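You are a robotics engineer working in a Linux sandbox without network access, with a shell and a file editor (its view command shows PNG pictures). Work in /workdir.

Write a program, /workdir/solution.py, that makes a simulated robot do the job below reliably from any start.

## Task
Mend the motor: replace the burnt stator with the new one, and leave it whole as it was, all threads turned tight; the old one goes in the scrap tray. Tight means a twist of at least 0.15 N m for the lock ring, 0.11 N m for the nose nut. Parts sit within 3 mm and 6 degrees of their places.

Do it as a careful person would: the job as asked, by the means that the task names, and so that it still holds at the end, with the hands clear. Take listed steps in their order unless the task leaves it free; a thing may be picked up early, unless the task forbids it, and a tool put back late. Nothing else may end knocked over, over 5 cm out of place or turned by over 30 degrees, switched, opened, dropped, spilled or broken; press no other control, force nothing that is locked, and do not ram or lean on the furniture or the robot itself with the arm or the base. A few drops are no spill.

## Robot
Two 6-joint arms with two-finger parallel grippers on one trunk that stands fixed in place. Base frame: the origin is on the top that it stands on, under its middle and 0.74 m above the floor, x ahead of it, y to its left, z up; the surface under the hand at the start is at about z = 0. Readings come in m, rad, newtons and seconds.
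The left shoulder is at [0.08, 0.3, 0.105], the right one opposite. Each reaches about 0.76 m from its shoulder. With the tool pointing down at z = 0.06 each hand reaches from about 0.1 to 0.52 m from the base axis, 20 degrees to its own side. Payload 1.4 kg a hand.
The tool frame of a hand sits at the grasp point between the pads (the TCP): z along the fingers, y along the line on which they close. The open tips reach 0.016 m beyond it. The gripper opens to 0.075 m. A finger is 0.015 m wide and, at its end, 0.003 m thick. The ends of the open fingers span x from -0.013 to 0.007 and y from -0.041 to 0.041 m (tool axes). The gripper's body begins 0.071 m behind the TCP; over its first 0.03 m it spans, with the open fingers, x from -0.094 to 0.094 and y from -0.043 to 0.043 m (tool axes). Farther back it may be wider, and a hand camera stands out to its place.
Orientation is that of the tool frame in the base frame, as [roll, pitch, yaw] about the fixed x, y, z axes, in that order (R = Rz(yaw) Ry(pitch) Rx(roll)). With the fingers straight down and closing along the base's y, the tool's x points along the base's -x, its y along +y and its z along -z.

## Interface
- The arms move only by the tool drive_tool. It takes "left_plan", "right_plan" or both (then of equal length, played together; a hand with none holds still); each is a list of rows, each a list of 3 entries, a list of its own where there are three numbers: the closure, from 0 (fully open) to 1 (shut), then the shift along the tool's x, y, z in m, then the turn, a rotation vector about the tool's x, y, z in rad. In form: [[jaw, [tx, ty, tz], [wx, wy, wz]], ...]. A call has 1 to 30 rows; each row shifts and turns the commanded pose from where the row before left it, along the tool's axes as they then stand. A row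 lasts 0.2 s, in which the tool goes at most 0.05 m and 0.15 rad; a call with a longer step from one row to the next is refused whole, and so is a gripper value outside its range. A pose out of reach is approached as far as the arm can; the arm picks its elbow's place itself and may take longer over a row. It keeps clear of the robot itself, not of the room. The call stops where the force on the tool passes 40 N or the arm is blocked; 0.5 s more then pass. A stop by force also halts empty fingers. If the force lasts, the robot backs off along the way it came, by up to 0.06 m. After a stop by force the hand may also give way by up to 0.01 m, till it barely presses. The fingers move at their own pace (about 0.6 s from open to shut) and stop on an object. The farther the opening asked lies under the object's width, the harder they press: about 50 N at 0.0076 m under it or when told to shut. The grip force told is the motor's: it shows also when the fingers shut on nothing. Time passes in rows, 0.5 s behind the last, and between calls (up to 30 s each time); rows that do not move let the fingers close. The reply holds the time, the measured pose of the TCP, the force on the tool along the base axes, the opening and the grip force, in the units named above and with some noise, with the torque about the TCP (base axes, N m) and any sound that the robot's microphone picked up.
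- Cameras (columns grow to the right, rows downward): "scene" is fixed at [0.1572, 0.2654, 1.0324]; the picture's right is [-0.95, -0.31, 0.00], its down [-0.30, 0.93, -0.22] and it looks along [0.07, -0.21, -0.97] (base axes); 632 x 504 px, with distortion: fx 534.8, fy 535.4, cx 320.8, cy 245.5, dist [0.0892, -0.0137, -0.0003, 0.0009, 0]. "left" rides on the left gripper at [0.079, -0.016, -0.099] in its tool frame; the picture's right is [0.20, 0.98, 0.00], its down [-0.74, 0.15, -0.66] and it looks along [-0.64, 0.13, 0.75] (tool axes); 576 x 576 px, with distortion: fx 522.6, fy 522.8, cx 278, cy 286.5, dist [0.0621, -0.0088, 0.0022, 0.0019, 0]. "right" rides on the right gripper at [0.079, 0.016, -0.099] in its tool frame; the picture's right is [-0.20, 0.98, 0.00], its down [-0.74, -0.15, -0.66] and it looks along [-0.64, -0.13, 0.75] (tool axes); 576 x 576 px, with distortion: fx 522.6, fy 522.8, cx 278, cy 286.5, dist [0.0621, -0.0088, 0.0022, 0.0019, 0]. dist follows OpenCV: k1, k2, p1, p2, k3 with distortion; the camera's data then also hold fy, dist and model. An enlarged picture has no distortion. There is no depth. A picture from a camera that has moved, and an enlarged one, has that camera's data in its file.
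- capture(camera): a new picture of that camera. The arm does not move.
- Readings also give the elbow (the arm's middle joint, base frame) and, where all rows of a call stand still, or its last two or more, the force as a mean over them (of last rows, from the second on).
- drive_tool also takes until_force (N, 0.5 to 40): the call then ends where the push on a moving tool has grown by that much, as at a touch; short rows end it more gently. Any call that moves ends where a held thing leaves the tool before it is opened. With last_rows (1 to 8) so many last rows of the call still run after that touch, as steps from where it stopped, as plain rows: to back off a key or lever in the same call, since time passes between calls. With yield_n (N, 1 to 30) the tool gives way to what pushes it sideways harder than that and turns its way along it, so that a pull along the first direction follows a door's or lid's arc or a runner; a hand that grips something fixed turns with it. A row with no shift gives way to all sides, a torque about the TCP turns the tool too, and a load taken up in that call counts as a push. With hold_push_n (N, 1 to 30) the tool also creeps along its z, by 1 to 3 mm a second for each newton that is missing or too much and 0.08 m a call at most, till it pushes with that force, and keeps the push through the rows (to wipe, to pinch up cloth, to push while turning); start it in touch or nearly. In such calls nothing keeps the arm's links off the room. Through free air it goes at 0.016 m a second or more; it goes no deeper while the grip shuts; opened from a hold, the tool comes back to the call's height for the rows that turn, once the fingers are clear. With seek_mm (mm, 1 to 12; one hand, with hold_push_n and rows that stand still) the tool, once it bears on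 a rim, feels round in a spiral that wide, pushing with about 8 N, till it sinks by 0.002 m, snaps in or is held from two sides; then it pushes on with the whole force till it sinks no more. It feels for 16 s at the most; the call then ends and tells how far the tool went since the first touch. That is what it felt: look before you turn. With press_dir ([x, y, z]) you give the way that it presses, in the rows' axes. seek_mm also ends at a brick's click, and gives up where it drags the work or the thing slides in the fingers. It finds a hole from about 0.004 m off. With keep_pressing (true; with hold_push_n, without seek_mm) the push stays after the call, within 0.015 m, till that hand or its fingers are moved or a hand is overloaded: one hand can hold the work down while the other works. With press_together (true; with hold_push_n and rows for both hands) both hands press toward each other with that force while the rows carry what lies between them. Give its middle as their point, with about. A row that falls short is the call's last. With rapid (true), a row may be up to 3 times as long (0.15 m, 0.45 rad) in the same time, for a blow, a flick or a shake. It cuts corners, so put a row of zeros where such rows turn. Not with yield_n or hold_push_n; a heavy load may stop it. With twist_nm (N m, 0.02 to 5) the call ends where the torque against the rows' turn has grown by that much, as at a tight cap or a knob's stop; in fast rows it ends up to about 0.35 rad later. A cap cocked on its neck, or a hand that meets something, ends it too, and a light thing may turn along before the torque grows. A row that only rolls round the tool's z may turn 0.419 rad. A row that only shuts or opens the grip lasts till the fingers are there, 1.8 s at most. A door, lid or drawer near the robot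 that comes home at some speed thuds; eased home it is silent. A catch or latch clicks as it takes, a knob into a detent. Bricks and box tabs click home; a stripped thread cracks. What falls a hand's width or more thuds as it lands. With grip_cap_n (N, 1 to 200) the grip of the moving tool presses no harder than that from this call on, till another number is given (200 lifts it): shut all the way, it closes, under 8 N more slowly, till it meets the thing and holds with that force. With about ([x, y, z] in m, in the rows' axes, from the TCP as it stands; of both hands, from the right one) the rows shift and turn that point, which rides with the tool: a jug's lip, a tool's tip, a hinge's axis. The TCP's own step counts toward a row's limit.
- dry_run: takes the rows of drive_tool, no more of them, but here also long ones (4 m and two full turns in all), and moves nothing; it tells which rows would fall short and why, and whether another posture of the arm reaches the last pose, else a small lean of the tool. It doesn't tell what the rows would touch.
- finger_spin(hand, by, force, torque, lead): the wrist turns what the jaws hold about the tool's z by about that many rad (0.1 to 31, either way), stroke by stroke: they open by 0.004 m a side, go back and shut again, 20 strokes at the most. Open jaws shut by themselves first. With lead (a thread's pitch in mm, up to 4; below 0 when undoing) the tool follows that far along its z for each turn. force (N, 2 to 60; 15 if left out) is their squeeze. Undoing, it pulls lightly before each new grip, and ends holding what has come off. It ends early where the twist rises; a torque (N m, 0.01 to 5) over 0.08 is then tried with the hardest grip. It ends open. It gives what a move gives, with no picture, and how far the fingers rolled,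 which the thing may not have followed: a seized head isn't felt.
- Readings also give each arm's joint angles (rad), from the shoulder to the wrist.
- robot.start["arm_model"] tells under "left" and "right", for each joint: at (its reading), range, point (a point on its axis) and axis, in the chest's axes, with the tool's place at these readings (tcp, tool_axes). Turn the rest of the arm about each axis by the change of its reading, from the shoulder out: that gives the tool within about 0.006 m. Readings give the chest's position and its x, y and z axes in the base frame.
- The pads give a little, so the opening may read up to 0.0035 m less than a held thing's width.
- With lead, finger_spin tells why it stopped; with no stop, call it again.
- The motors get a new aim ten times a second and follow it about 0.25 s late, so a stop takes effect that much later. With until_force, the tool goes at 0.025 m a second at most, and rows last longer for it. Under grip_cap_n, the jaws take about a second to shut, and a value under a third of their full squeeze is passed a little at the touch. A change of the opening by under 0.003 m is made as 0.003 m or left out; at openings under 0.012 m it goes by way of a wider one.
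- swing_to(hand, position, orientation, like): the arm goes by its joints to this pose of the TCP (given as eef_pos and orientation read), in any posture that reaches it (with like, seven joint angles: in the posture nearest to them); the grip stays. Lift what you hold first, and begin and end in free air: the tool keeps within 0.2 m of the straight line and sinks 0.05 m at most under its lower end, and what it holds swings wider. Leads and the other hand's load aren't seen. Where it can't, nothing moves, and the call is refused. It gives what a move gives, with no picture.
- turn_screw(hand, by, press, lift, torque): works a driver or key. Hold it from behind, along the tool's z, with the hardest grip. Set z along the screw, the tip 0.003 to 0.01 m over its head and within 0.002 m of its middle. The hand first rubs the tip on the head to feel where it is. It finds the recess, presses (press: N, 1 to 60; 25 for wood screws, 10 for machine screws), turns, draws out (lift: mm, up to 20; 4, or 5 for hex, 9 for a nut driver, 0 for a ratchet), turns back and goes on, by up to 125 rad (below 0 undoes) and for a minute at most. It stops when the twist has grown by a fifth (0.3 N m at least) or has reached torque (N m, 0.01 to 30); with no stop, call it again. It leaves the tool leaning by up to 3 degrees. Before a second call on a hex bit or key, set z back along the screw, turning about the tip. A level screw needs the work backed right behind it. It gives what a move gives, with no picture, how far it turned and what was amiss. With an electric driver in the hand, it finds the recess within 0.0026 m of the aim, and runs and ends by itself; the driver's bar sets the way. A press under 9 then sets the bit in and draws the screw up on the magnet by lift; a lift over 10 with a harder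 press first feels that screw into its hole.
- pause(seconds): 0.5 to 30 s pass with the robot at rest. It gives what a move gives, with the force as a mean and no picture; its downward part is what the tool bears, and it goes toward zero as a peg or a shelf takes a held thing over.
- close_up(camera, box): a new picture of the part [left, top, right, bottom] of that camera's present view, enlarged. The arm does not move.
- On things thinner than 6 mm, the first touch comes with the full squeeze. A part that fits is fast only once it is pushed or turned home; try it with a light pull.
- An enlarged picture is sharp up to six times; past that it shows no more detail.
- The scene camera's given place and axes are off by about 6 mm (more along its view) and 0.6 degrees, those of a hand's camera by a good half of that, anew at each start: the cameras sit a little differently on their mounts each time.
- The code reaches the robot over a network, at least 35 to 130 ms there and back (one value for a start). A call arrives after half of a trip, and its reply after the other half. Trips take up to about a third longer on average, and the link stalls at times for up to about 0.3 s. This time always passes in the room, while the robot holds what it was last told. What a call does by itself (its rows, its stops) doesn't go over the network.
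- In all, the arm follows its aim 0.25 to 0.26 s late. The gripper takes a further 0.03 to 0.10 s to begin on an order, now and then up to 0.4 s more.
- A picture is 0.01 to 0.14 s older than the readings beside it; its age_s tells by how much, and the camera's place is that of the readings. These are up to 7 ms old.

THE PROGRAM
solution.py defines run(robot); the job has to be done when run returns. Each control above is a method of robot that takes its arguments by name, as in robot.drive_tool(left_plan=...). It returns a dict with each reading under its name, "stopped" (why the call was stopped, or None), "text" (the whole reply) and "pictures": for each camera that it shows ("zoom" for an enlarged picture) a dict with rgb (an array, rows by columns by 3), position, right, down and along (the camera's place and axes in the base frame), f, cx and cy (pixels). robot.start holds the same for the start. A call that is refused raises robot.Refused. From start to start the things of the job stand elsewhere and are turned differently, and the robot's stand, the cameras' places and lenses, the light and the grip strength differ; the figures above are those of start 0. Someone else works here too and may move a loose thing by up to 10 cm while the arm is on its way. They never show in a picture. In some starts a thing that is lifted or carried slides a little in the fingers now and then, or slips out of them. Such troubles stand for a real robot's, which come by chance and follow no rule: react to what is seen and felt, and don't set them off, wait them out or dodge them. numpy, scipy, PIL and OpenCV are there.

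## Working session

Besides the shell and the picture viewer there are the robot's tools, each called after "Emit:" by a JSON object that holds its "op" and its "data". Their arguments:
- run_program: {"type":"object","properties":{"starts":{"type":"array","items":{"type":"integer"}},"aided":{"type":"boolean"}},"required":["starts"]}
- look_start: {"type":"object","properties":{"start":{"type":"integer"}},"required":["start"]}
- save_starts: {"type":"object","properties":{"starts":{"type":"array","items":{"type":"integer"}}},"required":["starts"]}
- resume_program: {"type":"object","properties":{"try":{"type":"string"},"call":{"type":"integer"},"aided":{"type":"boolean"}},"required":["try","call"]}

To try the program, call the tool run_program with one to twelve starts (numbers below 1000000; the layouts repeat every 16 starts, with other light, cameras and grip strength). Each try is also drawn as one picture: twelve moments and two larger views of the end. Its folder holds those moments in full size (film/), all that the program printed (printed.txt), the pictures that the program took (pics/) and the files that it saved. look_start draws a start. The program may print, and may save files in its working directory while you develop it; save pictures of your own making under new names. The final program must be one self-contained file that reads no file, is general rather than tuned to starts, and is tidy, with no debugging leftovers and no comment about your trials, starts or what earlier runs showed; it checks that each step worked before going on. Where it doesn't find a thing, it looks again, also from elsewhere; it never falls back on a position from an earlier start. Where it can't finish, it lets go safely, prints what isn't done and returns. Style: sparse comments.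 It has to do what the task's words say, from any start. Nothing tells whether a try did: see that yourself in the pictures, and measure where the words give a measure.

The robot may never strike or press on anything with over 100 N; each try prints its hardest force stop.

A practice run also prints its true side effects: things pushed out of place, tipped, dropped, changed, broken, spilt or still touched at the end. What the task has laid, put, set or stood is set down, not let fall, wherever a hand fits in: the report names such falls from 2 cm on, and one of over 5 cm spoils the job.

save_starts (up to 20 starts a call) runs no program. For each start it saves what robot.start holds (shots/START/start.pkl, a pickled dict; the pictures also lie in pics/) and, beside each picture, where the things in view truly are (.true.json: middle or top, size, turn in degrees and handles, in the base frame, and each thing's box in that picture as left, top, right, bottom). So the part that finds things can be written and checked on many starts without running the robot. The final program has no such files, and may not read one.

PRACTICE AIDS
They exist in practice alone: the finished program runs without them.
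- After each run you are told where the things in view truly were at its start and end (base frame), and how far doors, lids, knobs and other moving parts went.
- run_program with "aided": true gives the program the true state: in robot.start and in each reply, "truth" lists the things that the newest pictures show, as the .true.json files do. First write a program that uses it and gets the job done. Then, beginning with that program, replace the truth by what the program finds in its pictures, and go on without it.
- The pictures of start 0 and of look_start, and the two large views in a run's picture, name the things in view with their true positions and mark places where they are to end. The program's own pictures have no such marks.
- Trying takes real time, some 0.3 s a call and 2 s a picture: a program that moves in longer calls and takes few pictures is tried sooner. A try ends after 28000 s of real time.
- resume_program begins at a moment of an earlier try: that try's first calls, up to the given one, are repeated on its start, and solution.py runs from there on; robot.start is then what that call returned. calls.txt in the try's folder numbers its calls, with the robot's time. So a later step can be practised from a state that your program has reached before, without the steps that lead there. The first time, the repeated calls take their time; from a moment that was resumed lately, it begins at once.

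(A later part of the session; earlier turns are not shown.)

```bash
cd /workdir && cat src/10_base.py src/20_plate.py
```

```text
"""Mend the motor: strip the shaft, swap the stator, rebuild the stack and tighten both threads."""
import copy
import itertools

import cv2
import numpy as np
from scipy import ndimage
from scipy.optimize import least_squares
from scipy.spatial.transform import Rotation

MM = 1e-3
DEG = np.pi / 180
X, Y, UP = np.eye(3)
DOWN = np.diag([-1.0, 1.0, -1.0])


class Mishap(Exception):
    """A step went wrong and may be tried again."""


class Trouble(Exception):
    """The job cannot go on."""


# ---------------------------------------------------------------- geometry

def norm(v, axis=None):
    return np.linalg.norm(v, axis=axis)


def first(pair):
    return pair[0]


def turn(w):
    return cv2.Rodrigues(np.array(w, float))[0]


def rotvec(R):
    return Rotation.from_matrix(R).as_rotvec()


def wrap(angle, period=2 * np.pi):
    return (angle + period / 2) % period - period / 2


def frame(p=(0, 0, 0), R=np.eye(3)):
    T = np.eye(4)
    T[:3, :3], T[:3, 3] = R, p
    return T


def inverse(T):
    return frame(-T[:3, :3].T @ T[:3, 3], T[:3, :3].T)


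def apply(T, points):
    return np.asarray(points) @ T[:3, :3].T + T[:3, 3]


def nudged(T, d):
    """T shifted by d[:3] and turned about its own origin by d[3:], both along the outer axes."""
    return frame(T[:3, 3] + d[:3], turn(d[3:]) @ T[:3, :3])


def shifted(T, d):
    return frame(T[:3, 3] + d, T[:3, :3])


def gap(A, B):
    """The nudge that takes B to A."""
    return np.r_[A[:3, 3] - B[:3, 3], rotvec(A[:3, :3] @ B[:3, :3].T)]


def flat(xy, yaw=0.0, z=0.0):
    return frame([xy[0], xy[1], z], turn(UP * yaw))


def hand_down(xy, z, yaw, lean=0.0):
    """Tool pose with the fingers down; the camera looks out along yaw, and lean tips the fingers that way."""
    return frame([xy[0], xy[1], z], turn(UP * yaw) @ turn(Y * -lean) @ DOWN)


def hand_yaw(T):
    return np.arctan2(T[1, 1], T[0, 1]) - np.pi / 2


def heading(yaw):
    return np.array([np.cos(yaw), np.sin(yaw)])


def bearing(v):
    return np.arctan2(v[1], v[0])


def beyond(points, half, radius=0.0):
    """Distance of points outside a rounded rectangle about the origin, below zero inside it."""
    d = abs(points[..., :2]) - half
    return norm(np.maximum(d, 0), -1) + np.minimum(d.max(-1), 0) - radius


def jacobian(f, x, step=1e-5):
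    y = f(x)
    return np.array([(f(x + step * e) - y) / step for e in np.eye(len(x))]).T


class Chain:
    """Kinematics of the left arm."""
    JOINTS = [0, 1, 3, 4, 5, 6]

    def __init__(self, start):
        model = start['arm_model']['left']
        chest = np.array(start['chest position'])
        self.at, self.range, points, axes = (np.array(model[k])[self.JOINTS] for k in ('at', 'range', 'point', 'axis'))
        self.points = points + chest
        self.axes = axes / norm(axes, 1)[:, None]
        self.tool = frame(model['tcp'] + chest, turn(rotvec(np.array(model['tool_axes']).T)))
        self.base = self.points[0, :2]

    def forward(self, q):
        """Tool pose, and a point on and the direction of each joint's axis."""
        R, t, points, axes = np.eye(3), np.zeros(3), [], []
        for point, axis, angle in zip(self.points, self.axes, q - self.at):
            points.append(R @ point + t)
            axes.append(R @ axis)
            R = R @ turn(axis * angle)
            t = points[-1] - R @ point
        return frame(t, R) @ self.tool, np.array(points), np.array(axes)

    def solve(self, T):
        q = self.at.copy()
        az = bearing(T[:2, 3] - self.base)
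        q[0] = az * self.axes[0, 2]
        q[5] = wrap(hand_yaw(T) - az) * self.axes[5, 2]
        for _ in range(30):
            now, points, axes = self.forward(q)
            error = gap(T, now)
            if abs(error).max() < 1e-4:
                return q
            J = np.vstack([np.cross(axes, now[:3, 3] - points).T, axes.T])
            step = np.linalg.solve(J.T @ J + 1e-5 * np.eye(6), J.T @ error)
            q += step * min(1, 0.4 / abs(step).max())
        return None

    def margin(self, T):
        """How far the tightest joint is from its end at this pose; below zero it is out of reach."""
        q = self.solve(T)
        return -1.0 if q is None else min((q - self.range[:, 0]).min(), (self.range[:, 1] - q).min())


# ---------------------------------------------------------------- pictures

class View:
    """A picture with its camera, its colours balanced on the green mat."""
    MAT = np.array([102, 136, 116], np.float32)

    def __init__(self, picture, gain=None):
        rgb = picture['rgb'].astype(np.float32)
        r, g, b = rgb[::4, ::4].transpose(2, 0, 1) + 4
        mat = rgb[::4, ::4][(g * g > 1.2 * r * b) & (g > 1.1 * r)]
        if len(mat) > (50 if gain is None else 2500):
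            gain = self.MAT / np.percentile(mat, 60, axis=0).astype(np.float32)
        self.gain = np.ones(3, np.float32) if gain is None else gain
        self.rgb = rgb * self.gain
        self.size = np.array(self.rgb.shape[1::-1])
        self.f = np.array([picture['f'], picture.get('fy', picture['f'])])
        self.c = np.array([picture['cx'], picture['cy']])
        self.k = np.array(picture.get('dist', np.zeros(5)), float)
        axes = np.array([picture['right'], picture['down'], picture['along']], float).T
        self.pose = self.given = frame(picture['position'], turn(rotvec(axes)))
        self.hidden = np.zeros(self.rgb.shape[:2], bool)

    def project(self, points, pose=None):
        pose = self.pose if pose is None else pose
        local = (points - pose[:3, 3]) @ pose[:3, :3]
        depth = np.maximum(local[..., 2], 1e-3)
        x, y = local[..., 0] / depth, local[..., 1] / depth
        r, k = np.minimum(x * x + y * y, 2.0), self.k
        g = 1 + r * (k[0] + r * (k[1] + r * k[4]))
        return np.stack([x * g + 2 * k[2] * x * y + k[3] * (r + 2 * x * x),
                         y * g + 2 * k[3] * x * y + k[2] * (r + 2 * y * y)], -1) * self.f + self.c

    def rays(self, pixels):
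        K = np.array([[self.f[0], 0, self.c[0]], [0, self.f[1], self.c[1]], [0, 0, 1]])
        pixels = np.array(pixels, float)
        xy = cv2.undistortPoints(pixels.reshape(-1, 1, 2), K, self.k).reshape(pixels.shape)
        return np.concatenate([xy, np.ones_like(xy[..., :1])], -1) @ self.pose[:3, :3].T

    def on_level(self, pixels, z):
        rays, eye = self.rays(pixels), self.pose[:3, 3]
        return eye + rays * ((z - eye[2]) / np.minimum(rays[..., 2:], -1e-3))

    def inside(self, pixels, border=0):
        return ((pixels >= border) & (pixels <= self.size - 1 - border)).all(-1)

    def sample(self, pixels, image=None):
        """Interpolated values at the pixels, NaN outside the picture."""
        image = self.rgb if image is None else image
        at = [pixels[..., 1], pixels[..., 0]]
        if image.ndim == 2:
            return ndimage.map_coordinates(image.astype(np.float32), at, order=1, cval=np.nan)
        return np.stack([ndimage.map_coordinates(image[..., i], at, order=1, cval=np.nan) for i in range(3)], -1)


def tints(rgb):
    """Red against green, green against blue, and brightness."""
    r, g, b = (rgb[..., i] + 4 for i in range(3))
    return (r - g) / (r + g), (g - b) / (g + b), (r + g + b) / 3


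def is_mat(rgb):
    rg, gb, _ = tints(rgb)
    return (rg < -0.07) & (gb > 0.025)


def is_navy(rgb):
    rg, gb, _ = tints(rgb)
    return (gb < -0.055) & (gb > -0.2) & (rg < -0.04)


def is_copper(rgb):
    rg, gb, level = tints(rgb)
    return (rg > 0.14) & (gb > 0.15) & (level > 45)


def is_brass(rgb):
    rg, gb, _ = tints(rgb)
    return (rg > -0.03) & (rg < 0.2) & (gb > 0.28)


def is_red(rgb):
    rg, gb, _ = tints(rgb)
    return (rg > 0.3) & (gb < 0.15)


def is_blue(rgb):
    return tints(rgb)[1] < -0.2


def is_grey(rgb):
    rg, gb, level = tints(rgb)
    return (abs(rg) < 0.05) & (abs(gb) < 0.055) & (level > 85)


def is_dark(rgb):
    rg, gb, level = tints(rgb)
    return (rg < 0.12) & (gb > -0.08) & (level < 70)


def is_steel(rgb):
    rg, gb, level = tints(rgb)
    return (is_dark(rgb) | (abs(rg) < 0.07) & (gb > -0.09) & (gb < 0.04) & (level < 200)) & ~is_navy(rgb)


def paper_or_mat(rgb):
    rg, gb, level = tints(rgb)
    return 1.0 * ((abs(rg) < 0.04) & (gb > 0) & (level > 130)) - is_mat(rgb)


def navy_or_mat(rgb):
    return 2.0 * is_navy(rgb) - is_mat(rgb)


def normals_in_picture(view, points, tangents, outward, pose=None):
    at = view.project(points, pose)
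    along = view.project(points + tangents * 1e-4, pose) - at
    across = along[:, ::-1] * [1, -1] / np.maximum(norm(along, 1), 1e-9)[:, None]
    side = ((view.project(points + outward * 1e-4, pose) - at) * across).sum(1)
    return at, across * np.where(side < 0, -1, 1)[:, None]


# ---------------------------------------------------------------- things as patches of colour on the table

CELL = 2 * MM


def cells(reach):
    steps = np.arange(-round(reach / CELL), round(reach / CELL) + 1) * CELL
    return np.stack(np.meshgrid(steps, steps, 0, indexing='ij'), -1)[:, :, 0]


def laid_flat(views, colour, points):
    """For a grid of points: the share of the views that show the colour there, and whether any shows the place."""
    hits, seen = np.zeros((2, *points.shape[:2]), np.float32)
    for view in views:
        pixels = np.clip(view.project(points), -9, 9999).astype(np.float32)
        hits += cv2.remap(np.float32(colour(view.rgb) * ~view.hidden), pixels, None, cv2.INTER_LINEAR)
        seen += cv2.remap(np.float32(~view.hidden), pixels, None, cv2.INTER_LINEAR)
    return hits / np.maximum(seen, 1), np.minimum(seen, 1)


class Patch:
    """A rounded rectangle of one colour at some height, with other colours round it."""

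    def __init__(self, colour, level, half, radius=0.0, blur=0.0, least=0.3, open_back=False):
        self.colour, self.level, self.least = colour, level, least
        self.half, self.radius, self.blur, self.open_back = np.array(half, float), radius, blur, open_back
        self.span = norm(self.half) + radius + blur + 12 * MM

    def find(self, views, centre, reach, yaws=(0.0,), floor=0.0, count=1):
        """Up to count poses within reach of centre, the best match first."""
        grid = cells(reach + self.span) + np.r_[centre, floor + self.level]
        hits, seen = laid_flat(views, self.colour, grid)
        scores = []
        for yaw in yaws:
            local = cells(self.span) @ turn(UP * yaw)
            out = beyond(local, self.half, self.radius)
            around = (out > self.blur) & (out < self.blur + 12 * MM) & ~(self.open_back & (local[..., 1] > self.half[1]))
            inner, outer = ([cv2.filter2D(image, -1, np.float32(zone / zone.sum())) for image in (hits, seen)]
                            for zone in (out < 0, around))
            scores.append(inner[0] / np.maximum(inner[1], 0.6) - outer[0] / np.maximum(outer[1], 0.3))
        away = norm(grid[..., :2] - centre, 2) / reach
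        best = (np.max(scores, 0) - 0.03 * away) * (away <= 1)
        found = []
        while len(found) < count and best.max() > self.least:
            at = np.unravel_index(best.argmax(), best.shape)
            found.append(flat(grid[at], yaws[np.argmax([score[at] for score in scores])], floor))
            best[norm(grid - grid[at], 2) < self.span] = 0
        return found


HALF_TURN = np.arange(0, 180, 4) * DEG
LEAFLET = Patch(paper_or_mat, 0.0, (0.21, 0.012), least=0.9, open_back=True)

# ---------------------------------------------------------------- the motor's plate

PLATE = np.array([75, 50, 7]) * MM
PLATE_PATCH = Patch(navy_or_mat, 4 * MM, PLATE[:2], least=1.0)
BEVEL = 1.5 * MM
SCREWS = np.array([[x, y, 8.1] for x in (-64, 64) for y in (-39, 39)]) * MM


def plate_outline(eye):
    """Points of the plate's silhouette as seen from eye, with their tangents and outward directions."""
    rows = []
    for axis, count in ((0, 33), (1, 49)):
        tangent = np.eye(3)[1 - axis]
        for out in np.eye(3)[axis] * [[1], [-1]]:
            half = PLATE[axis] - BEVEL
            edge = out * half + UP * (BEVEL if eye @ out > half else PLATE[2] - BEVEL)
            normal = np.cross(tangent, edge - eye)
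            normal *= np.sign(normal @ out) / norm(normal)
            for s in np.linspace(-1, 1, count) * (PLATE[1 - axis] - 6 * MM):
                rows.append((edge + normal * BEVEL + tangent * s, tangent, normal))
    return np.array(rows).transpose(1, 0, 2)


def plate_near(view, guess):
    """The pose near guess at which the plate's outline best parts navy from mat."""
    grid = cells(0.16) + guess[:3, 3] + UP * 4 * MM
    contrast = laid_flat([view], navy_or_mat, grid)[0]
    turns, scores = [turn(UP * yaw) @ guess[:3, :3] for yaw in np.arange(-1.57, 1.57, 0.03)], []
    for R in turns:
        out = beyond(cells(0.1) @ R, PLATE[:2])
        inner, outer = (out < 0) & (out > -5 * MM), (out > 0) & (out < 5 * MM)
        scores.append(cv2.filter2D(contrast, -1, np.float32(inner / inner.sum() - outer / outer.sum()))[50:-50, 50:-50])
    best, row, column = np.unravel_index(np.argmax(scores), np.shape(scores))
    return frame(grid[row + 50, column + 50] * [1, 1, 0], turns[best])


def plate_edges(view, camera, reach):
    """Navy-to-mat crossings within reach pixels of the expected outline: model points, pixels, normals."""
    eye = camera[:3, 3]
    points, tangents, outward = plate_outline(eye)
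    sight = points + (eye - points) * np.linspace(0, 0.12 / eye[2], 13)[:, None, None]
    free = norm(sight[..., :2], 2).min(0) > 22 * MM
    points, tangents, outward = points[free], tangents[free], outward[free]
    at, across = normals_in_picture(view, points, tangents, outward, camera)
    steps = np.arange(-reach - 5, reach + 5.01, 0.5)
    rgb = view.sample(at[:, None] + across[:, None] * steps[:, None])
    navy, mat, level = is_navy(rgb), is_mat(rgb), rgb[..., 1] - rgb[..., 2]
    hits = []
    for i in range(len(points)):
        rising = np.flatnonzero((level[i, 9:-11] < 0) & (level[i, 10:-10] >= 0)) + 9
        rising = [j for j in rising if navy[i, j - 9:j - 4].mean() > 0.7 and mat[i, j + 6:j + 11].mean() > 0.7]
        if rising:
            j = min(rising, key=lambda j: abs(steps[j]))
            low, high = level[i, j - 8:j - 4].mean(), level[i, j + 5:j + 9].mean()
            s = steps[j + 5] - 0.25 - 0.5 * np.sum((level[i, j - 4:j + 5] - low) / (high - low))
            if np.isfinite(s):
                hits.append(np.r_[points[i], at[i] + across[i] * s, across[i]])
    return np.array(hits).reshape(-1, 7)


def plate_screws(view, camera, reach):
    """Bright screw heads on navy near their expected places: model points and pixels."""
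    hits = []
    for screw, at in zip(SCREWS, view.project(SCREWS, camera)):
        radius = 4 * MM * view.f[0] / norm(screw - camera[:3, 3])
        half = int(radius + reach + 4)
        if not view.inside(at, half + 1):
            continue
        x, y = at.astype(int) - half
        patch = view.rgb[y:y + 2 * half, x:x + 2 * half]
        red = patch[..., 0] - np.percentile(patch[..., 0], 30)
        labels, count = ndimage.label(ndimage.binary_fill_holes(red > 0.4 * red.max()))
        for blob in (labels == i + 1 for i in range(count)):
            around = ndimage.binary_dilation(blob, iterations=4) & ~ndimage.binary_dilation(blob, iterations=2)
            whole = blob[1:-1, 1:-1].sum() == blob.sum()
            if whole and 0.4 < blob.sum() / (np.pi * radius ** 2) < 1.3 and is_navy(patch[around]).mean() > 0.95:
                weight = np.clip(red / (0.6 * red[blob].mean()), 0, 1) * ndimage.binary_dilation(blob)
                weight[ndimage.binary_erosion(blob)] = 1
                hits.append(np.r_[screw, np.array(ndimage.center_of_mass(weight))[::-1] + [x, y]])
                break
    return np.array(hits).reshape(-1, 5)


def fit_plate(view, camera, covariance, start, reaches):
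    """Refine the camera's pose over the plate. Gives the nudge and its covariance, or None."""
    whiten = np.linalg.inv(np.linalg.cholesky(covariance))
    d = start
    for reach in reaches:
        edges, screws = (find(view, nudged(camera, d), reach) for find in (plate_edges, plate_screws))
        if len(edges) < 12:
            return None

        def misses(d):
            pose = nudged(camera, d)
            return np.r_[((view.project(edges[:, :3], pose) - edges[:, 3:5]) * edges[:, 5:]).sum(1),
                         2 * (view.project(screws[:, :3], pose) - screws[:, 3:]).ravel()]

        for scale in (reach / 2, reach / 4, reach / 8, reach / 8):
            miss, J = misses(d), jacobian(misses, d)
            weight = 1 / (1 + (miss / scale) ** 2) / 0.6 ** 2
            information = (J.T * weight) @ J + whiten.T @ whiten
            d = d - np.linalg.solve(information, (J.T * weight) @ miss + whiten.T @ whiten @ d)
    good = abs(misses(d)) < 0.7
    sides = (abs(edges[good[:len(edges)], :2]) > PLATE[:2] - 3 * MM).sum(0) + 2 * good[len(edges):].sum()
    if good.mean() < 0.75 or reaches[0] > 12 and sides.min() < 8:
        return None
    return d, np.linalg.inv(information)


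# ---------------------------------------------------------------- the fingers in the hand's camera

def tip_marks(width):
    return np.array([[5 * MM, -width / 2 - 1.8 * MM, 15.5 * MM], [5 * MM, width / 2 + 1.55 * MM, 15.5 * MM]])


def tip_in_window(view, centre):
    """Middle of the last 150 square pixels of a finger against bare mat, or None."""
    x, y = centre.astype(int) - [35, 40]
    patch = view.rgb[y:y + 80, x:x + 70]
    green = patch[..., 1] - patch[..., 0]
    mat, finger = np.median(green[:8]), np.percentile(green[-10:], 10)
    if mat - finger < 10:
        return None
    cover = np.clip((mat - green) / (mat - finger), 0, 1)
    labels, count = ndimage.label(cover > 0.5)
    shape = labels == np.bincount(labels[-1], minlength=count + 1)[1:].argmax() + 1
    rest = ~ndimage.binary_dilation(shape, iterations=3)
    if shape[0].any() or not 600 < shape.sum() < 2600 or is_mat(patch[rest]).mean() < 0.98:
        return None
    cover *= ndimage.binary_dilation(shape, iterations=2)
    cover[ndimage.binary_erosion(shape, iterations=2)] = 1
    rows = cover.sum(1)
    share = np.clip((150 - np.cumsum(rows) + rows) / np.maximum(rows, 1e-6), 0, 1)
    row, column = ndimage.center_of_mass(cover * share[:, None])
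    return np.array([x + column, y + row]) if abs(column - 35) < 18 else None


def find_tip(view, near):
    tips = (tip_in_window(view, near + d) for d in sorted(lattice((1, 0), (0, 1), 40, 20), key=norm))
    return next((tip for tip in tips if tip is not None), None)


def agreed(points):
    """The mean of the largest group of pixels that agree, or None if no two do."""
    points = np.array([point for point in points if point is not None]).reshape(-1, 2)
    near = norm(points[:, None] - points, 2) < 0.8
    return points[near[near.sum(1).argmax()]].mean(0) if near.sum() > len(points) else None
```

```bash
cd /workdir && cat src/25_parts.py
```

```text
# ---------------------------------------------------------------- the loose parts

def circle(count):
    return np.c_[heading(np.linspace(0, 2 * np.pi, count, endpoint=False)).T, np.zeros(count)]


def lathe(section):
    return np.vstack([circle(20) * r + UP * z for r, z in section])


class Kind:
    """A part that is round about its z axis. Its section is given in mm, from the foot of the bore outward."""
    turns = ragged = 0
    two_way, fill = False, 0.28

    def __init__(self, name, colour, section, corners, seat, mouth=88, tips=2.5):
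        self.name, self.colour, self.section = name, colour, np.array(section, float) * MM
        self.radius, self.height = self.section.max(0)
        self.vivid = colour in (is_red, is_blue, is_brass, is_copper)
        # Heights of its foot when it is home and when its bore meets the shaft, and of the fingertips over its foot there.
        self.seat, self.mouth, self.tips = seat * MM, mouth * MM, tips * MM
        self.patch = Patch(colour, 0.6 * self.height, (0, 0), self.radius, 0.4 * self.height, 0.15)
        self.hull, self.bulk = lathe(self.section), lathe(self.section * [1.15, 1.1])
        self.rims = np.vstack([(circle(int(np.clip(4 * r, 24, 60))) * r + UP * z) * MM for r, z in corners])
        self.walls = np.array([np.r_[a + (b - a) * share, b - a] for a, b in zip(self.section, self.section[1:]) if b[1] > a[1]
                               for share in np.arange(0.5, np.ceil(norm(b - a) / (1.5 * MM))) / np.ceil(norm(b - a) / (1.5 * MM))])
        self.solid = np.zeros((400, 400), np.uint8)
        cv2.fillPoly(self.solid, [np.round(self.section * 1e4).astype(np.int32) + 1], 1)
        self.solid = cv2.erode(self.solid, np.ones((3, 3), np.uint8))

    def contour(self, eye):
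        """Points and tangents of the edges that show from eye, all in the part's frame."""
        r, z, dr, dz = self.walls.T
        cosine = (dz * r + dr * (eye[2] - z)) / (dz * norm(eye[:2]) + 1e-12)
        r, z, dr, dz, cosine = np.c_[self.walls, cosine][abs(cosine) < 1].T[:, :, None]
        points, tangents = [self.rims], [np.cross(UP, self.rims)]
        for side in (-1, 1):
            angle = bearing(eye) + side * np.arccos(cosine)
            out = X * np.cos(angle) + Y * np.sin(angle)
            points.append(out * r + UP * z)
            tangents.append(np.cross(out * dz - UP * dr, eye - points[-1]))
        points, tangents = np.vstack(points), np.vstack(tangents)
        sight = (eye - points) / norm(eye - points, 1)[:, None]
        way = points + sight * np.geomspace(0.5 * MM, 0.06, 40)[:, None, None]
        r, z = (np.clip(v * 1e4 + 1.5, 0, 399).astype(int) for v in (norm(way[..., :2], 2), way[..., 2]))
        shows = ~self.solid[z, r].any(0)
        return points[shows], tangents[shows] / norm(tangents[shows], 1)[:, None]


def middle(kind, pose):
    return apply(pose, UP * kind.height / 2)


def spine(kind, pose):
    """The middle of a part; for the propeller, points all along its blades."""
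    return apply(pose, UP * kind.height / 2 + X * (np.linspace(-0.115, 0.115, 17)[:, None] if kind is PROPELLER else [[0]]))


def upside_down(kind, pose):
    return pose @ frame(UP * kind.height, DOWN)


def lowest(kind, pose):
    rise = min(abs(pose[2, 2]), 1.0)
    return pose[2, 3] + (kind.section @ [-np.sqrt(1 - rise ** 2), pose[2, 2]]).min()


def covered(view, hull, pose):
    """The pixels that a convex thing takes up."""
    points = apply(pose, hull)
    local = apply(inverse(view.pose), points)
    corners = view.project(points[norm(local[:, :2], 1) < 1.4 * local[:, 2]]).astype(np.int32)
    mask = np.zeros(view.hidden.shape, np.uint8)
    return (cv2.fillConvexPoly(mask, cv2.convexHull(corners), 1) if len(corners) else mask) > 0


def colour_shares(view, kind, pose):
    """How much of the part's colour shows inside its outline, and how much just round it."""
    outside = ~covered(view, kind.hull, pose)
    away = ndimage.distance_transform_edt(outside) * norm(pose[:3, 3] - view.pose[:3, 3]) / view.f[0]
    inside, around = (view.rgb[zone & ~view.hidden] for zone in (~outside, (away > 1.5 * MM) & (away < 4.5 * MM)))
    return kind.colour(inside).sum() / (len(inside) + 1), (kind.colour(around) & ~is_mat(around)).sum() / (len(around) + 1)


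def merit(view, kind, match, pose):
    """A match of edges, weighed with the colours."""
    inside, around = colour_shares(view, kind, pose)
    return match + kind.ragged - around * (kind is not PROPELLER) - 3 * max(kind.fill - inside, 0)


def collar(name, colour, bore, radius, height, chamfer=0.8, **fit):
    half = np.array([(bore, chamfer), (bore + chamfer, 0), (radius - 0.33, 0), (radius, 0.33)])
    section = np.vstack([half, half[::-1] * [1, -1] + [0, height]])
    kind = Kind(name, colour, section, section, **fit)
    kind.two_way = True
    return kind


def stator(name, colour):
    half = np.array([(7.75, 1), (8.75, 0), (11.75, 0), (11.75, 2.2), (20.6, 2.2)])
    section = np.vstack([half, half[::-1] * [1, -1] + [0, 14]])
    kind = Kind(name, colour, section, np.delete(section, [3, 6], 0), seat=22, mouth=46)
    kind.two_way, kind.ragged = True, 0.17
    return kind


DOME = [(11.57 * r, 24.8 - 10.75 * r ** 2.8) for r in np.linspace(1, 0, 24)]
CAN = [(4.25, 32.5), (5.25, 31.5), (22.85, 31.5), (22.85, 1), (23.85, 0), (27, 0), (27, 31.3), (27, 35.7), (26.65, 36), (5.25, 36), (4.25, 35)]
NUT = Kind('nose nut', is_grey, [(0, 12), (4, 12), (4, 0), (11.8, 0), (11.8, 14)] + DOME, [(4, 0), (11.8, 0), DOME[0]], seat=78, tips=4)
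WASHER = collar('propeller washer', is_blue, 4.25, 12.45, 8, seat=70, tips=3)
PROPELLER = collar('propeller', is_grey, 4.25, 11.95, 10, seat=60)
BELL = Kind('rotor bell', is_steel, CAN, CAN, seat=23, mouth=56.5, tips=10)
SPACER = collar('brass spacer', is_brass, 4.25, 8, 8.9, seat=46, tips=1.5)
RING = collar('lock ring', is_red, 7.8, 13.97, 9, chamfer=1, seat=36, mouth=46)
OLD, NEW = stator('burnt stator', is_dark), stator('new stator', is_copper)
BASE = collar('base', is_dark, 7, 25.5, 22, seat=0)
PLUG = collar('plug', is_grey, 1, 15, 18, seat=0)
WIRES = collar('wires', is_dark, 1, 12, 17, seat=0)
PROPELLER.patch = Patch(is_grey, 5 * MM, (0.11, 0), 9 * MM, 5 * MM)
BLADES = (0.113, 0), 14 * MM
PROPELLER.bulk = np.mgrid[-120:120:25j, -22:22:2j, -2:14:2j].reshape(3, -1).T * MM
BELL.ragged, BELL.fill = 0.05, 0.75
NUT.turns, NUT.twist = 6, 0.11
RING.turns, RING.twist = 3, 0.15
PITCH = 1.25 * MM
SHAFT_TIP, SLEEVE_TOP = 88 * MM, 46 * MM
TRAY = Patch(is_red, 18 * MM, (0.056, 0.036), 8 * MM, 4 * MM, 0.5)

FINGER = np.array([[(6.5, 3.5, 16.5), (7, 5, 0), (8, 30, -62)], [(-4.5, 3.5, 16.5), (-18, 5, 0), (-75, 30, -62)]]) * MM


def hand_mask(view, seat, width):
    """The pixels of a hand camera's picture that the gripper covers."""
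    mask = np.zeros(view.size[::-1], np.uint8)
    pieces = [np.array([(x, y, z) for x in (-0.07, 0.012) for y in (-0.05, 0.05) for z in (-0.062, -0.08)])]
    for corners in (FINGER[:, :2].reshape(-1, 3), FINGER[:, 1:].reshape(-1, 3)):
        piece = np.vstack([corners, corners * [1, 0, 1] - Y * 0.3 * MM]) + Y * width / 2
        pieces += [piece, piece * [1, -1, 1]]
    for piece in pieces:
        cv2.fillConvexPoly(mask, cv2.convexHull(view.project(piece, seat).astype(np.int32)), 1)
    return mask > 0


def hand_points(width):
    """Points on the outside of the gripper, in the tool frame."""
    finger = np.vstack([np.linspace(a, b, 8) for edge in FINGER for a, b in zip(edge, edge[1:])]) + Y * width / 2
    body = np.mgrid[-94:94:13j, -45:45:7j, -71:-70].reshape(3, -1).T
    rail = np.mgrid[-94:115:14j, -80:80:11j, -101:-162:-60].reshape(3, -1).T
    return np.vstack([finger, finger * [1, -1, 1], body * MM, rail * MM])


def lattice(u, v, reach, step=MM):
    """Shifts in the plane of u and v."""
    grid = np.mgrid[-reach:reach + step / 2:step, -reach:reach + step / 2:step].reshape(2, -1).T
    return grid[norm(grid, 1) <= reach * 1.1] @ np.array([u, v])


def best_shifts(scored, shifts, count):
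    """The best few of the poses, which come with a score for each shift, shifted to their best."""
    rough = [(scores.max(), shifted(pose, shifts[scores.argmax()])) for pose, scores in scored]
    return [pose for _, pose in sorted(rough, key=first, reverse=True)[:count]]


def resting(kind, R, eye, spot, floor):
    """The pose of a part that is turned by R, rests at this height and has its middle in line with eye and spot."""
    pose = frame(R=R) @ frame(UP * -kind.height / 2)
    return shifted(pose, eye + (spot - eye) * (floor - lowest(kind, pose) - eye[2]) / (spot - eye)[2])


class Edges:
    """Colour edges of a view, for matching the parts' contours."""
    BINS, FAINT = 12, 0.035

    def __init__(self, view):
        self.view = view
        self.tone = cv2.GaussianBlur(np.log(view.rgb + 25), (0, 0), 0.7)
        gx, gy = (cv2.Sobel(self.tone, cv2.CV_32F, *order) / 8 for order in ((1, 0), (0, 1)))
        xx, yy, xy = (gx * gx).sum(2), (gy * gy).sum(2), (gx * gy).sum(2)
        strength = np.clip(np.sqrt(xx + yy) / self.FAINT - 0.3, 0, 1) * ~view.hidden
        angle = np.arctan2(2 * xy, xx - yy) / 2
        maps = (strength * (abs(wrap(angle - i * np.pi / self.BINS, np.pi)) < 0.27) for i in range(self.BINS))
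        self.maps = np.array([cv2.blur(cv2.dilate(np.float32(m), np.ones((3, 3))), (3, 3)) for m in maps])

    def contour(self, kind, pose):
        points, tangents = kind.contour(apply(inverse(pose), self.view.pose[:3, 3]))
        world, tangents = apply(pose, points), tangents @ pose[:3, :3].T
        at, across = normals_in_picture(self.view, world, tangents, tangents)
        return points, at, across

    def scores(self, kind, pose, shifts):
        """The share of the contour that lies on edges, for each shift."""
        view = self.view
        points, _, across = (v[::2] for v in self.contour(kind, pose))
        pixels = view.project(apply(pose, points) + shifts[:, None])
        x, y = np.clip(np.round(pixels), 0, view.size - 1).astype(int).transpose(2, 0, 1)
        shows = view.inside(pixels) & ~view.hidden[y, x]
        bins = np.round(bearing(across.T) / np.pi * self.BINS).astype(int) % self.BINS
        return (self.maps[bins, y, x] * shows).sum(1) / np.maximum(shows.sum(1), 0.7 * len(points))

    def refine(self, kind, pose, spread, axes):
        """Fit the contour to the edges; spread bounds shift and turn along the axes. Gives match and pose."""
        view, d = self.view, np.zeros(6)

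        def placed(d):
            return nudged(pose, np.r_[axes @ (d * spread)[:3], axes @ (d * spread)[3:]])

        for reach in (4, 3, 2, 1.5, 1.5):
            points, at, across = self.contour(kind, placed(d))
            steps = np.arange(-int(2 * reach) - 2, int(2 * reach) + 2.1) / 2
            line = at[:, None] + across[:, None] * steps[:, None]
            shows = view.sample(line[:, [0, len(steps) // 2, -1]], view.hidden).sum(1) == 0
            points, at, across, line = points[shows], at[shows], across[shows], line[shows]
            if len(points) < 20:
                return 0.0, pose
            tone = view.sample(line, self.tone)
            slope = norm(tone[:, 2:] - tone[:, :-2], 2)
            left, peak, right = slope[:, :-2], slope[:, 1:-1], slope[:, 2:]
            worth = np.minimum(peak / self.FAINT, 3) * (peak >= left) * (peak > right)
            pick = np.arange(len(points)), (worth * np.exp(-(steps[2:-2] / reach) ** 2)).argmax(1)
            bend = np.minimum(left + right - 2 * peak, -1e-9)[pick]
            found = at + across * (steps[2:-2][pick[1]] + np.clip((left - right)[pick] / bend / 4, -0.5, 0.5))[:, None]
            sure = np.clip(worth[pick] - 0.3, 0, 1)

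            def misses(d):
                return ((view.project(apply(placed(d), points)) - found) * across).sum(1)

            for _ in range(2):
                miss, J = misses(d), jacobian(misses, d, 1e-3)
                weight = sure / (1 + (miss / (0.4 * reach)) ** 2) / 1.5 ** 2
                d = d - np.linalg.solve((J.T * weight) @ J + np.eye(6), (J.T * weight) @ miss + d)
        close = abs(misses(d)) < 1
        return (sure * close).sum() / max(len(points), 0.6 * len(shows)), placed(d)

    def fit(self, kind, poses, shifts, spread, axes=np.eye(3)):
        """The match and the pose of the part, near one of the poses."""
        rough = best_shifts(((pose, self.scores(kind, pose, shifts)) for pose in poses), shifts, 3)
        return max((self.refine(kind, pose, np.array(spread), axes) for pose in rough), key=first)

    def sharpen(self, kind, pose, spread, axes=np.eye(3), depth=4, tilts=(0,)):
        """The match and the pose of a part whose place in this enlarged picture is nearly known."""
        ray = middle(kind, pose) - self.view.pose[:3, 3]
        shifts = lattice(*self.view.pose[:3, :2].T, 1.2 * MM, 0.15 * MM)
        return max((self.fit(kind, [nudged(pose, np.r_[step, axes[:, 1] * tilt]) for tilt in tilts], shifts, spread, axes)
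                    for step in np.arange(-depth, depth + 1)[:, None] * ray / norm(ray) * 1.5 * MM), key=first)

    def lying(self, kind, spot, floors):
        """The merit and the pose of a part that shows at spot and rests, any way up, at one of these heights."""
        poses = [resting(kind, spot[:3, :3], self.view.pose[:3, 3], spot[:3, 3], floor) for floor in floors]
        spread = [3 * MM] * 3 + [0.01] * 3
        shifts = lattice(X, Y, 25 * MM if kind is BELL else 10 * MM)
        if kind is PROPELLER:
            shifts = (shifts + spot[:3, 0] * np.arange(-45, 46, 15)[:, None, None] * MM).reshape(-1, 3)
        match, pose = self.fit(kind, poses, shifts, spread)
        if kind is BELL:
            # Its outline is the same either way up, but only the open cup fits the edges of an open cup.
            cup = self.fit(kind, [upside_down(kind, pose)], lattice(X, Y, 3 * MM), spread)
            match, pose = cup if cup[0] + 0.2 > match else (match, pose)
        worth = merit(self.view, kind, match, pose)
        if worth > 0.75 or kind is PROPELLER:
            return worth, pose
        tilts = (0.3, 0.6, 1.0) * int(floors[-1] > 5 * MM) + (np.pi / 2,)
        (tilted,), fallen = tumbled([self], kind, spot, floors[1:], tilts, 0.2, 6 * MM + kind.height / 5)
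        return (tilted, fallen) if tilted > worth + 0.08 else (worth, pose)


def tumbled(edges, kind, spot, floors, tilts, step, reach):
    """Merits in all the views, best first, and the pose of a part that the first shows at spot with one of the tilts."""
    eye, near = edges[0].view.pose[:3, 3], lattice(X, Y, reach)
    rises = (spot[:3, 3] - eye) / (spot[2, 3] - eye[2]) * floors[:, None]
    shifts, found = (near + rises[:, None]).reshape(-1, 3), []
    for tilt in tilts:
        yaws = np.linspace(0, 2 * np.pi, int(2 * np.pi * np.sin(tilt) / step) + 1, endpoint=False)
        poses = (resting(kind, turn(np.r_[heading(yaw), 0] * tilt) @ spot[:3, :3], eye, spot[:3, 3], 0) for yaw in yaws)
        scored = ((pose, sum(e.scores(kind, pose, shifts).reshape(len(floors), -1).max(1) for e in edges)) for pose in poses)
        for rough in best_shifts(scored, rises, 4 if tilt == np.pi / 2 else 2):
            fits = [e.fit(kind, [rough], near, [3 * MM] * 3 + [0.07 if 0 < tilt < np.pi else 0.01] * 3) for e in edges]
            merits = [merit(e.view, kind, *fit) for e, fit in zip(edges, fits)]
            # A part rests on an end or on its side more often than askew.
            found.append((np.mean(merits) - 0.1 * min(abs(np.sin(2 * tilt)), 0.5), sorted(merits)[::-1], fits[np.argmax(merits)][1]))
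    return max(found, key=first)[1:]
```

```bash
cd /workdir && cat src/30_hand.py
```

```text
# ---------------------------------------------------------------- the left hand

OPEN = 75 * MM
TIP = 16 * MM
CRUISE = 0.135
CREEP = 1.1 * MM


def tool_pose(reply):
    return frame(reply['left_eef_pos'], Rotation.from_euler('xyz', reply['left_orientation']).as_matrix())


def grip_pose(xy, z, yaw, lean):
    """Tool pose with the fingertips' lowest corner at height z and the upright through xy between the pads."""
    x = MM + 7 * MM * np.clip(lean, -0.45, 0.45)
    corner = 6 * MM if lean > 0 else -4 * MM
    T = hand_down((0, 0), 0, yaw, lean)
    return shifted(T, np.r_[xy, z + (corner - x) * np.sin(lean)] - apply(T, [x, 0, TIP]))


def backed(T, rise):
    """T drawn back along the fingers until it is higher by rise."""
    return shifted(T, T[:3, 2] * rise / T[2, 2])


class Hand:
    """Drives the left hand in true coordinates.

    A Kalman filter learns from the pictures how the true pose differs from the readings: joint offsets, sag,
    the camera's seat, and a local rest that fades as the hand travels. It holds the motor's place too.
    """
    OFFSET, SAG, SEAT, MOTOR = slice(0, 6), slice(6, 9), slice(9, 15), slice(15, 18)
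    LOCAL, SHIFT = slice(18, 24), slice(24, 27)
    SPREAD = np.r_[[0.035] * 5, 0.05, [0.03] * 3, [3 * MM] * 3, [0.006] * 3, 0.03, 0.03, 0.1,
                   [0.8 * MM] * 3, [0.002] * 3, [6 * MM] * 3]
    PLAY = 0.002
    LAG = np.array([2 * MM] * 3 + [0.012] * 3)

    def __init__(self, robot):
        self.robot = robot
        self.chain = Chain(robot.start)
        self.state = np.zeros(len(self.SPREAD))
        # Joint offsets mostly turn the tool: in the middle of the workspace their shift is trimmed away.
        middle, points, axes = self.chain.forward(self.chain.solve(hand_down((0.3, 0.2), 0.08, -0.4)))
        mix = np.eye(len(self.SPREAD))
        mix[self.SHIFT, self.OFFSET] = -np.cross(axes, middle[:3, 3] - points).T
        self.cov = mix @ np.diag(self.SPREAD ** 2) @ mix.T
        self.gain = None
        self.read = self.aim = tool_pose(robot.start)
        self.swivel = robot.start['left_joint angles'][0]
        self.mount = inverse(self.read) @ View(robot.start['pictures']['left']).given
        self.jaw = 0.0
        self.held = self.hold = None
        self.dropped = False
        self.take(robot.start)

    def take(self, reply):
        before, self.read = self.read, tool_pose(reply)
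        self.q = np.array(reply['left_joint angles'])[Chain.JOINTS]
        self.swivel = np.clip(self.swivel, self.q[0] - self.PLAY, self.q[0] + self.PLAY)
        self.width, self.twist = reply['left_grip_width'], reply['left_torque'][2]
        moved = gap(self.read, before)
        keep = np.ones(len(self.state))
        keep[self.LOCAL] = np.exp(-(norm(moved[:3]) + 0.1 * norm(moved[3:])) / 0.15)
        self.state *= keep
        self.cov = self.cov * np.outer(keep, keep) + np.diag((1 - keep ** 2) * self.SPREAD ** 2)
        return reply

    def corrected(self, read, q, state, play=0.0):
        ideal, points, _ = self.chain.forward(q)
        dq = state[self.OFFSET].copy()
        dq[0] += play
        dq[1:4] += state[self.SAG] * (norm(points[4, :2] - points[1:4, :2], 1) - [0.3, 0.25, 0.04])
        bent = self.chain.forward(q + dq)[0] @ inverse(ideal) @ read
        return nudged(shifted(bent, state[self.SHIFT]), state[self.LOCAL])

    @property
    def pose(self):
        return self.corrected(self.read, self.q, self.state, self.swivel - self.q[0])

    @property
    def motor(self):
        x, y, yaw = self.state[self.MOTOR]
        return flat((x, y), yaw)

    def seat(self, state):
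        """The camera's pose in the tool frame."""
        return nudged(self.mount, state[self.SEAT])

    def as_read(self, T):
        """The reading at which the tool truly stands at T."""
        read = T
        for _ in range(2):
            q = self.chain.solve(read)
            if q is None:
                break
            read = read @ inverse(self.corrected(read, q, self.state)) @ T
        return read

    def margin(self, T):
        return self.chain.margin(self.as_read(T))

    def azimuth(self, xy):
        return bearing(xy[:2] - self.chain.base)

    # -- seeing

    def camera(self, view, state):
        return self.corrected(view.given @ inverse(self.mount), view.q, state, view.play) @ self.seat(state)

    def look(self, box=None):
        reply = self.robot.close_up(camera='left', box=box) if box else self.robot.capture(camera='left')
        view = View(reply['pictures']['zoom' if box else 'left'], self.gain)
        self.gain = view.gain
        view.q, view.play = self.q, self.swivel - self.q[0]
        view.pose = self.camera(view, self.state)
        view.hidden = hand_mask(view, self.seat(self.state), self.width)
        return view

    def zoom(self, view, kind, pose):
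        """An enlarged picture of a part that shows in this view."""
        centre = middle(kind, pose)
        half = np.clip((np.hypot(kind.radius, kind.height / 2) + 3 * MM) * view.f[0] / norm(centre - view.pose[:3, 3]), 60, 250)
        at = np.clip(view.project(centre), half, view.size - half)
        return self.look(np.r_[at - half, at + half].astype(int).tolist())

    def learn_seat(self, views):
        """Update the filter from where the open fingertips show."""
        marks, view = tip_marks(self.width), views[0]
        tips = [agreed(find_tip(view, at) for view in views) for at in view.project(marks, self.mount)]
        if any(tip is None for tip in tips):
            return False

        def misses(state):
            return (view.project(marks, self.seat(state)) - tips).ravel()

        state = self.state
        for _ in range(3):
            H = jacobian(misses, state)
            gain = self.cov @ H.T @ np.linalg.inv(H @ self.cov @ H.T + 0.4 ** 2 * np.eye(4))
            state = self.state - gain @ (misses(state) + H @ (self.state - state))
        if abs(misses(state)).max() > 1.5 or norm(state[self.SEAT][:3]) > 14 * MM:
            return False
        self.state, self.cov = state, self.cov - gain @ H @ self.cov
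        return True

    def learn_plate(self, view, rough=False):
        """Update the filter from the motor's plate in this picture."""
        def over_plate(state):
            x, y, yaw = state[self.MOTOR]
            return inverse(flat((x, y), yaw)) @ self.camera(view, state)

        camera = over_plate(self.state)
        H = jacobian(lambda state: gap(over_plate(state), camera), self.state)
        prior = H @ self.cov @ H.T + np.diag([0.15 * MM] * 3 + [0.0005] * 3) ** 2
        fit = None if rough else fit_plate(view, camera, prior, np.zeros(6), (12, 6, 4))
        if not fit:
            start = gap(inverse(plate_near(view, self.motor)) @ self.camera(view, self.state), camera)
            fit = fit_plate(view, camera, prior, start, (24, 12, 6, 4))
        if not fit or fit[0] @ np.linalg.solve(prior, fit[0]) > 80:
            return False
        gain = self.cov @ H.T @ np.linalg.inv(prior)
        seen, state = nudged(camera, fit[0]), self.state + gain @ fit[0]
        self.state = state + gain @ (gap(seen, over_plate(state)) - (fit[0] - H @ gain @ fit[0]))
        self.cov = self.cov - gain @ (prior - fit[1]) @ gain.T
        view.pose = self.camera(view, self.state)
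        return True

    # -- moving

    def rows(self, poses):
        steps = (inverse(a) @ b for a, b in zip(poses, poses[1:]))
        return [[self.jaw, step[:3, 3].round(7).tolist(), rotvec(step[:3, :3]).round(7).tolist()] for step in steps]

    def drive(self, aims, step=0.035, swing=0.148, rest=0, **options):
        """Take the commanded pose through the aims, given as readings. True if the twist asked for ended it."""
        poses = [self.aim]
        for aim in aims:
            start, d = poses[-1], gap(aim, poses[-1])
            count = int(np.ceil(max(norm(d[:3]) / step, norm(d[3:]) / swing, 1e-3)))
            poses += [nudged(start, d * (i + 1) / count) for i in range(count)]
        poses += poses[-1:] * rest
        for index in range(0, len(poses) - 1, 30):
            part = poses[index:index + 31]
            reply = self.take(self.robot.drive_tool(left_plan=self.rows(part), **options))
            stop, short = reply['stopped'], any('out of reach' in key for key in reply)
            self.aim = self.read if stop or short else part[-1]
            if self.held and not self.grips(self.held):
                self.held, self.dropped = None, True
                raise Mishap('the part slipped out of the fingers')
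            if stop and 'twist_nm' in options and 'torque' in stop:
                return True
            if stop or norm(gap(self.aim, part[-1])[:3]) > 8 * MM:
                raise Mishap(stop or 'out of reach')
        return False

    def eased(self, T):
        """The reading for T, tipped outward if the wrist cannot bend that far."""
        read = self.as_read(T)
        across = np.cross(np.r_[heading(self.azimuth(T[:3, 3])), 0], UP)
        tipped = (nudged(read, np.r_[0, 0, 0, across * angle]) for angle in np.arange(0, 0.7, 0.04))
        return next((pose for pose in tipped if self.chain.margin(pose) > 0.04), read)

    def move(self, *targets, **options):
        """Go through free air along true poses."""
        self.drive([self.eased(T) for T in targets], **options)
        self.aim = nudged(self.read, np.clip(gap(self.aim, self.read), -self.LAG, self.LAG))

    def shift(self, d, **options):
        """Shift the commanded pose, and tell how far the tool has risen."""
        before = self.pose[2, 3]
        self.drive([shifted(self.aim, d)], **options)
        return self.pose[2, 3] - before

    def bear_down(self, depth):
        """Command the tool this far below where it is; the soft arm makes a light push of that."""
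        self.shift(UP * ((self.read - self.aim)[2, 3] - depth), step=0.006)

    def feel_round(self, *radii):
        rounds = [shifted(self.aim, d * radius) for radius in radii for d in circle(10)[np.r_[:10, 0]]]
        self.drive(rounds + [self.aim], step=0.003)

    def come_down(self, target, heights):
        """Descend on a true pose in stages; each takes out the error that the joints' friction has left."""
        for height in heights:
            error = gap(shifted(target, UP * height), self.pose)
            self.drive([nudged(self.aim, error * [1, 1, 1, 0.7, 0.7, 0.7])], step=0.008)

    def stance(self, T):
        """Position, roll against the arm's bearing, and the two tilts of a pose."""
        tilt = np.cross(-UP, T[:3, 2])
        tilt *= np.arcsin(norm(tilt)) / max(norm(tilt), 1e-9)
        yaw = hand_yaw(turn(-tilt) @ T[:3, :3])
        return np.r_[T[:3, 3], wrap(yaw - self.azimuth(T[:3, 3])), (turn(UP * -yaw) @ tilt)[:2]]

    def route(self, goal):
        """Poses that lead up, across and down to goal. The hand turns only well away from the robot's own posts."""
        base = self.chain.base

        def outward(s, least, az):
            return np.r_[base + max(norm(s[:2] - base), least) * heading(az), s[2:]]

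        ends = [self.stance(T) for T in (self.pose, goal)]
        high = [np.r_[s[:2], max(s[2], CRUISE), s[3:]] for s in ends]
        free = [outward(s, 0.19, max(self.azimuth(s), -1.1 if norm(s[:2] - base) < 0.34 else -2)) for s in high]
        close = norm((ends[1] - ends[0])[:2]) < 0.025 and norm((ends[1] - ends[0])[3:]) < 0.1
        keys = ends if close else [ends[0], high[0], free[0], free[1], high[1], ends[1]]
        poses = []
        for a, b in zip(keys, keys[1:]):
            count = int(np.ceil(max(norm((b - a)[:3]) / 0.033, norm((b - a)[3:]) / 0.135) - 0.03))
            for s in np.linspace(a, b, count + 1)[1:]:
                s = outward(s, 0.19, self.azimuth(s)) if a is free[0] else s
                poses.append(frame(s[:3], turn(UP * (s[3] + self.azimuth(s))) @ turn([s[4], s[5], 0]) @ DOWN))
        return poses[:-1] + [goal]

    def travel(self, goal):
        self.move(*self.route(goal))

    def can_reach(self, goal, rise):
        """Whether the arm can come down on goal from this height, with some room to correct it there."""
        route = self.route(backed(goal, rise))
        route = route[::-(len(route) // 24 + 1)][::-1] + [shifted(goal, d * 4 * MM) for d in (X, Y, -X, -Y)]
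        reply = self.robot.dry_run(left_plan=self.rows([self.aim] + [self.eased(T) for T in route]))
        return not any('fall short' in key for key in reply)

    # -- gripping

    def grips(self, kind):
        return -3.5 * MM < self.width - 2 * kind.radius < 1.5 * MM

    def open(self, width):
        self.held, self.jaw = None, float(np.clip(1 - width / OPEN, 0, 1))
        self.drive([self.aim])

    def shut(self, kind, pose, force):
        """Close on a part that stands at pose."""
        self.shift(UP * CREEP)
        self.jaw = 1.0
        self.drive([self.aim], grip_cap_n=force)
        if not self.grips(kind):
            raise Mishap('the fingers missed the ' + kind.name)
        hold = inverse(self.pose) @ pose
        squared = np.cross(hold[:3, 2], hold[:3, 2] * [1, 0, 1])
        self.held, self.hold, self.dropped = kind, nudged(hold, np.r_[0, -hold[1, 3], 0, squared]), False

    @property
    def lean(self):
        """The lean at which the held part stands upright."""
        return np.arctan2(-self.hold[0, 2], -self.hold[2, 2])

    @property
    def foot(self):
        return (self.pose @ self.hold)[2, 3]

    def carry_pose(self, xy, z, yaw):
        """Tool pose at which the held part stands upright with its foot at xy and z."""
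        T = hand_down((0, 0), 0, yaw, self.lean)
        return shifted(T, np.r_[xy, z] - apply(T, self.hold[:3, 3]))
```

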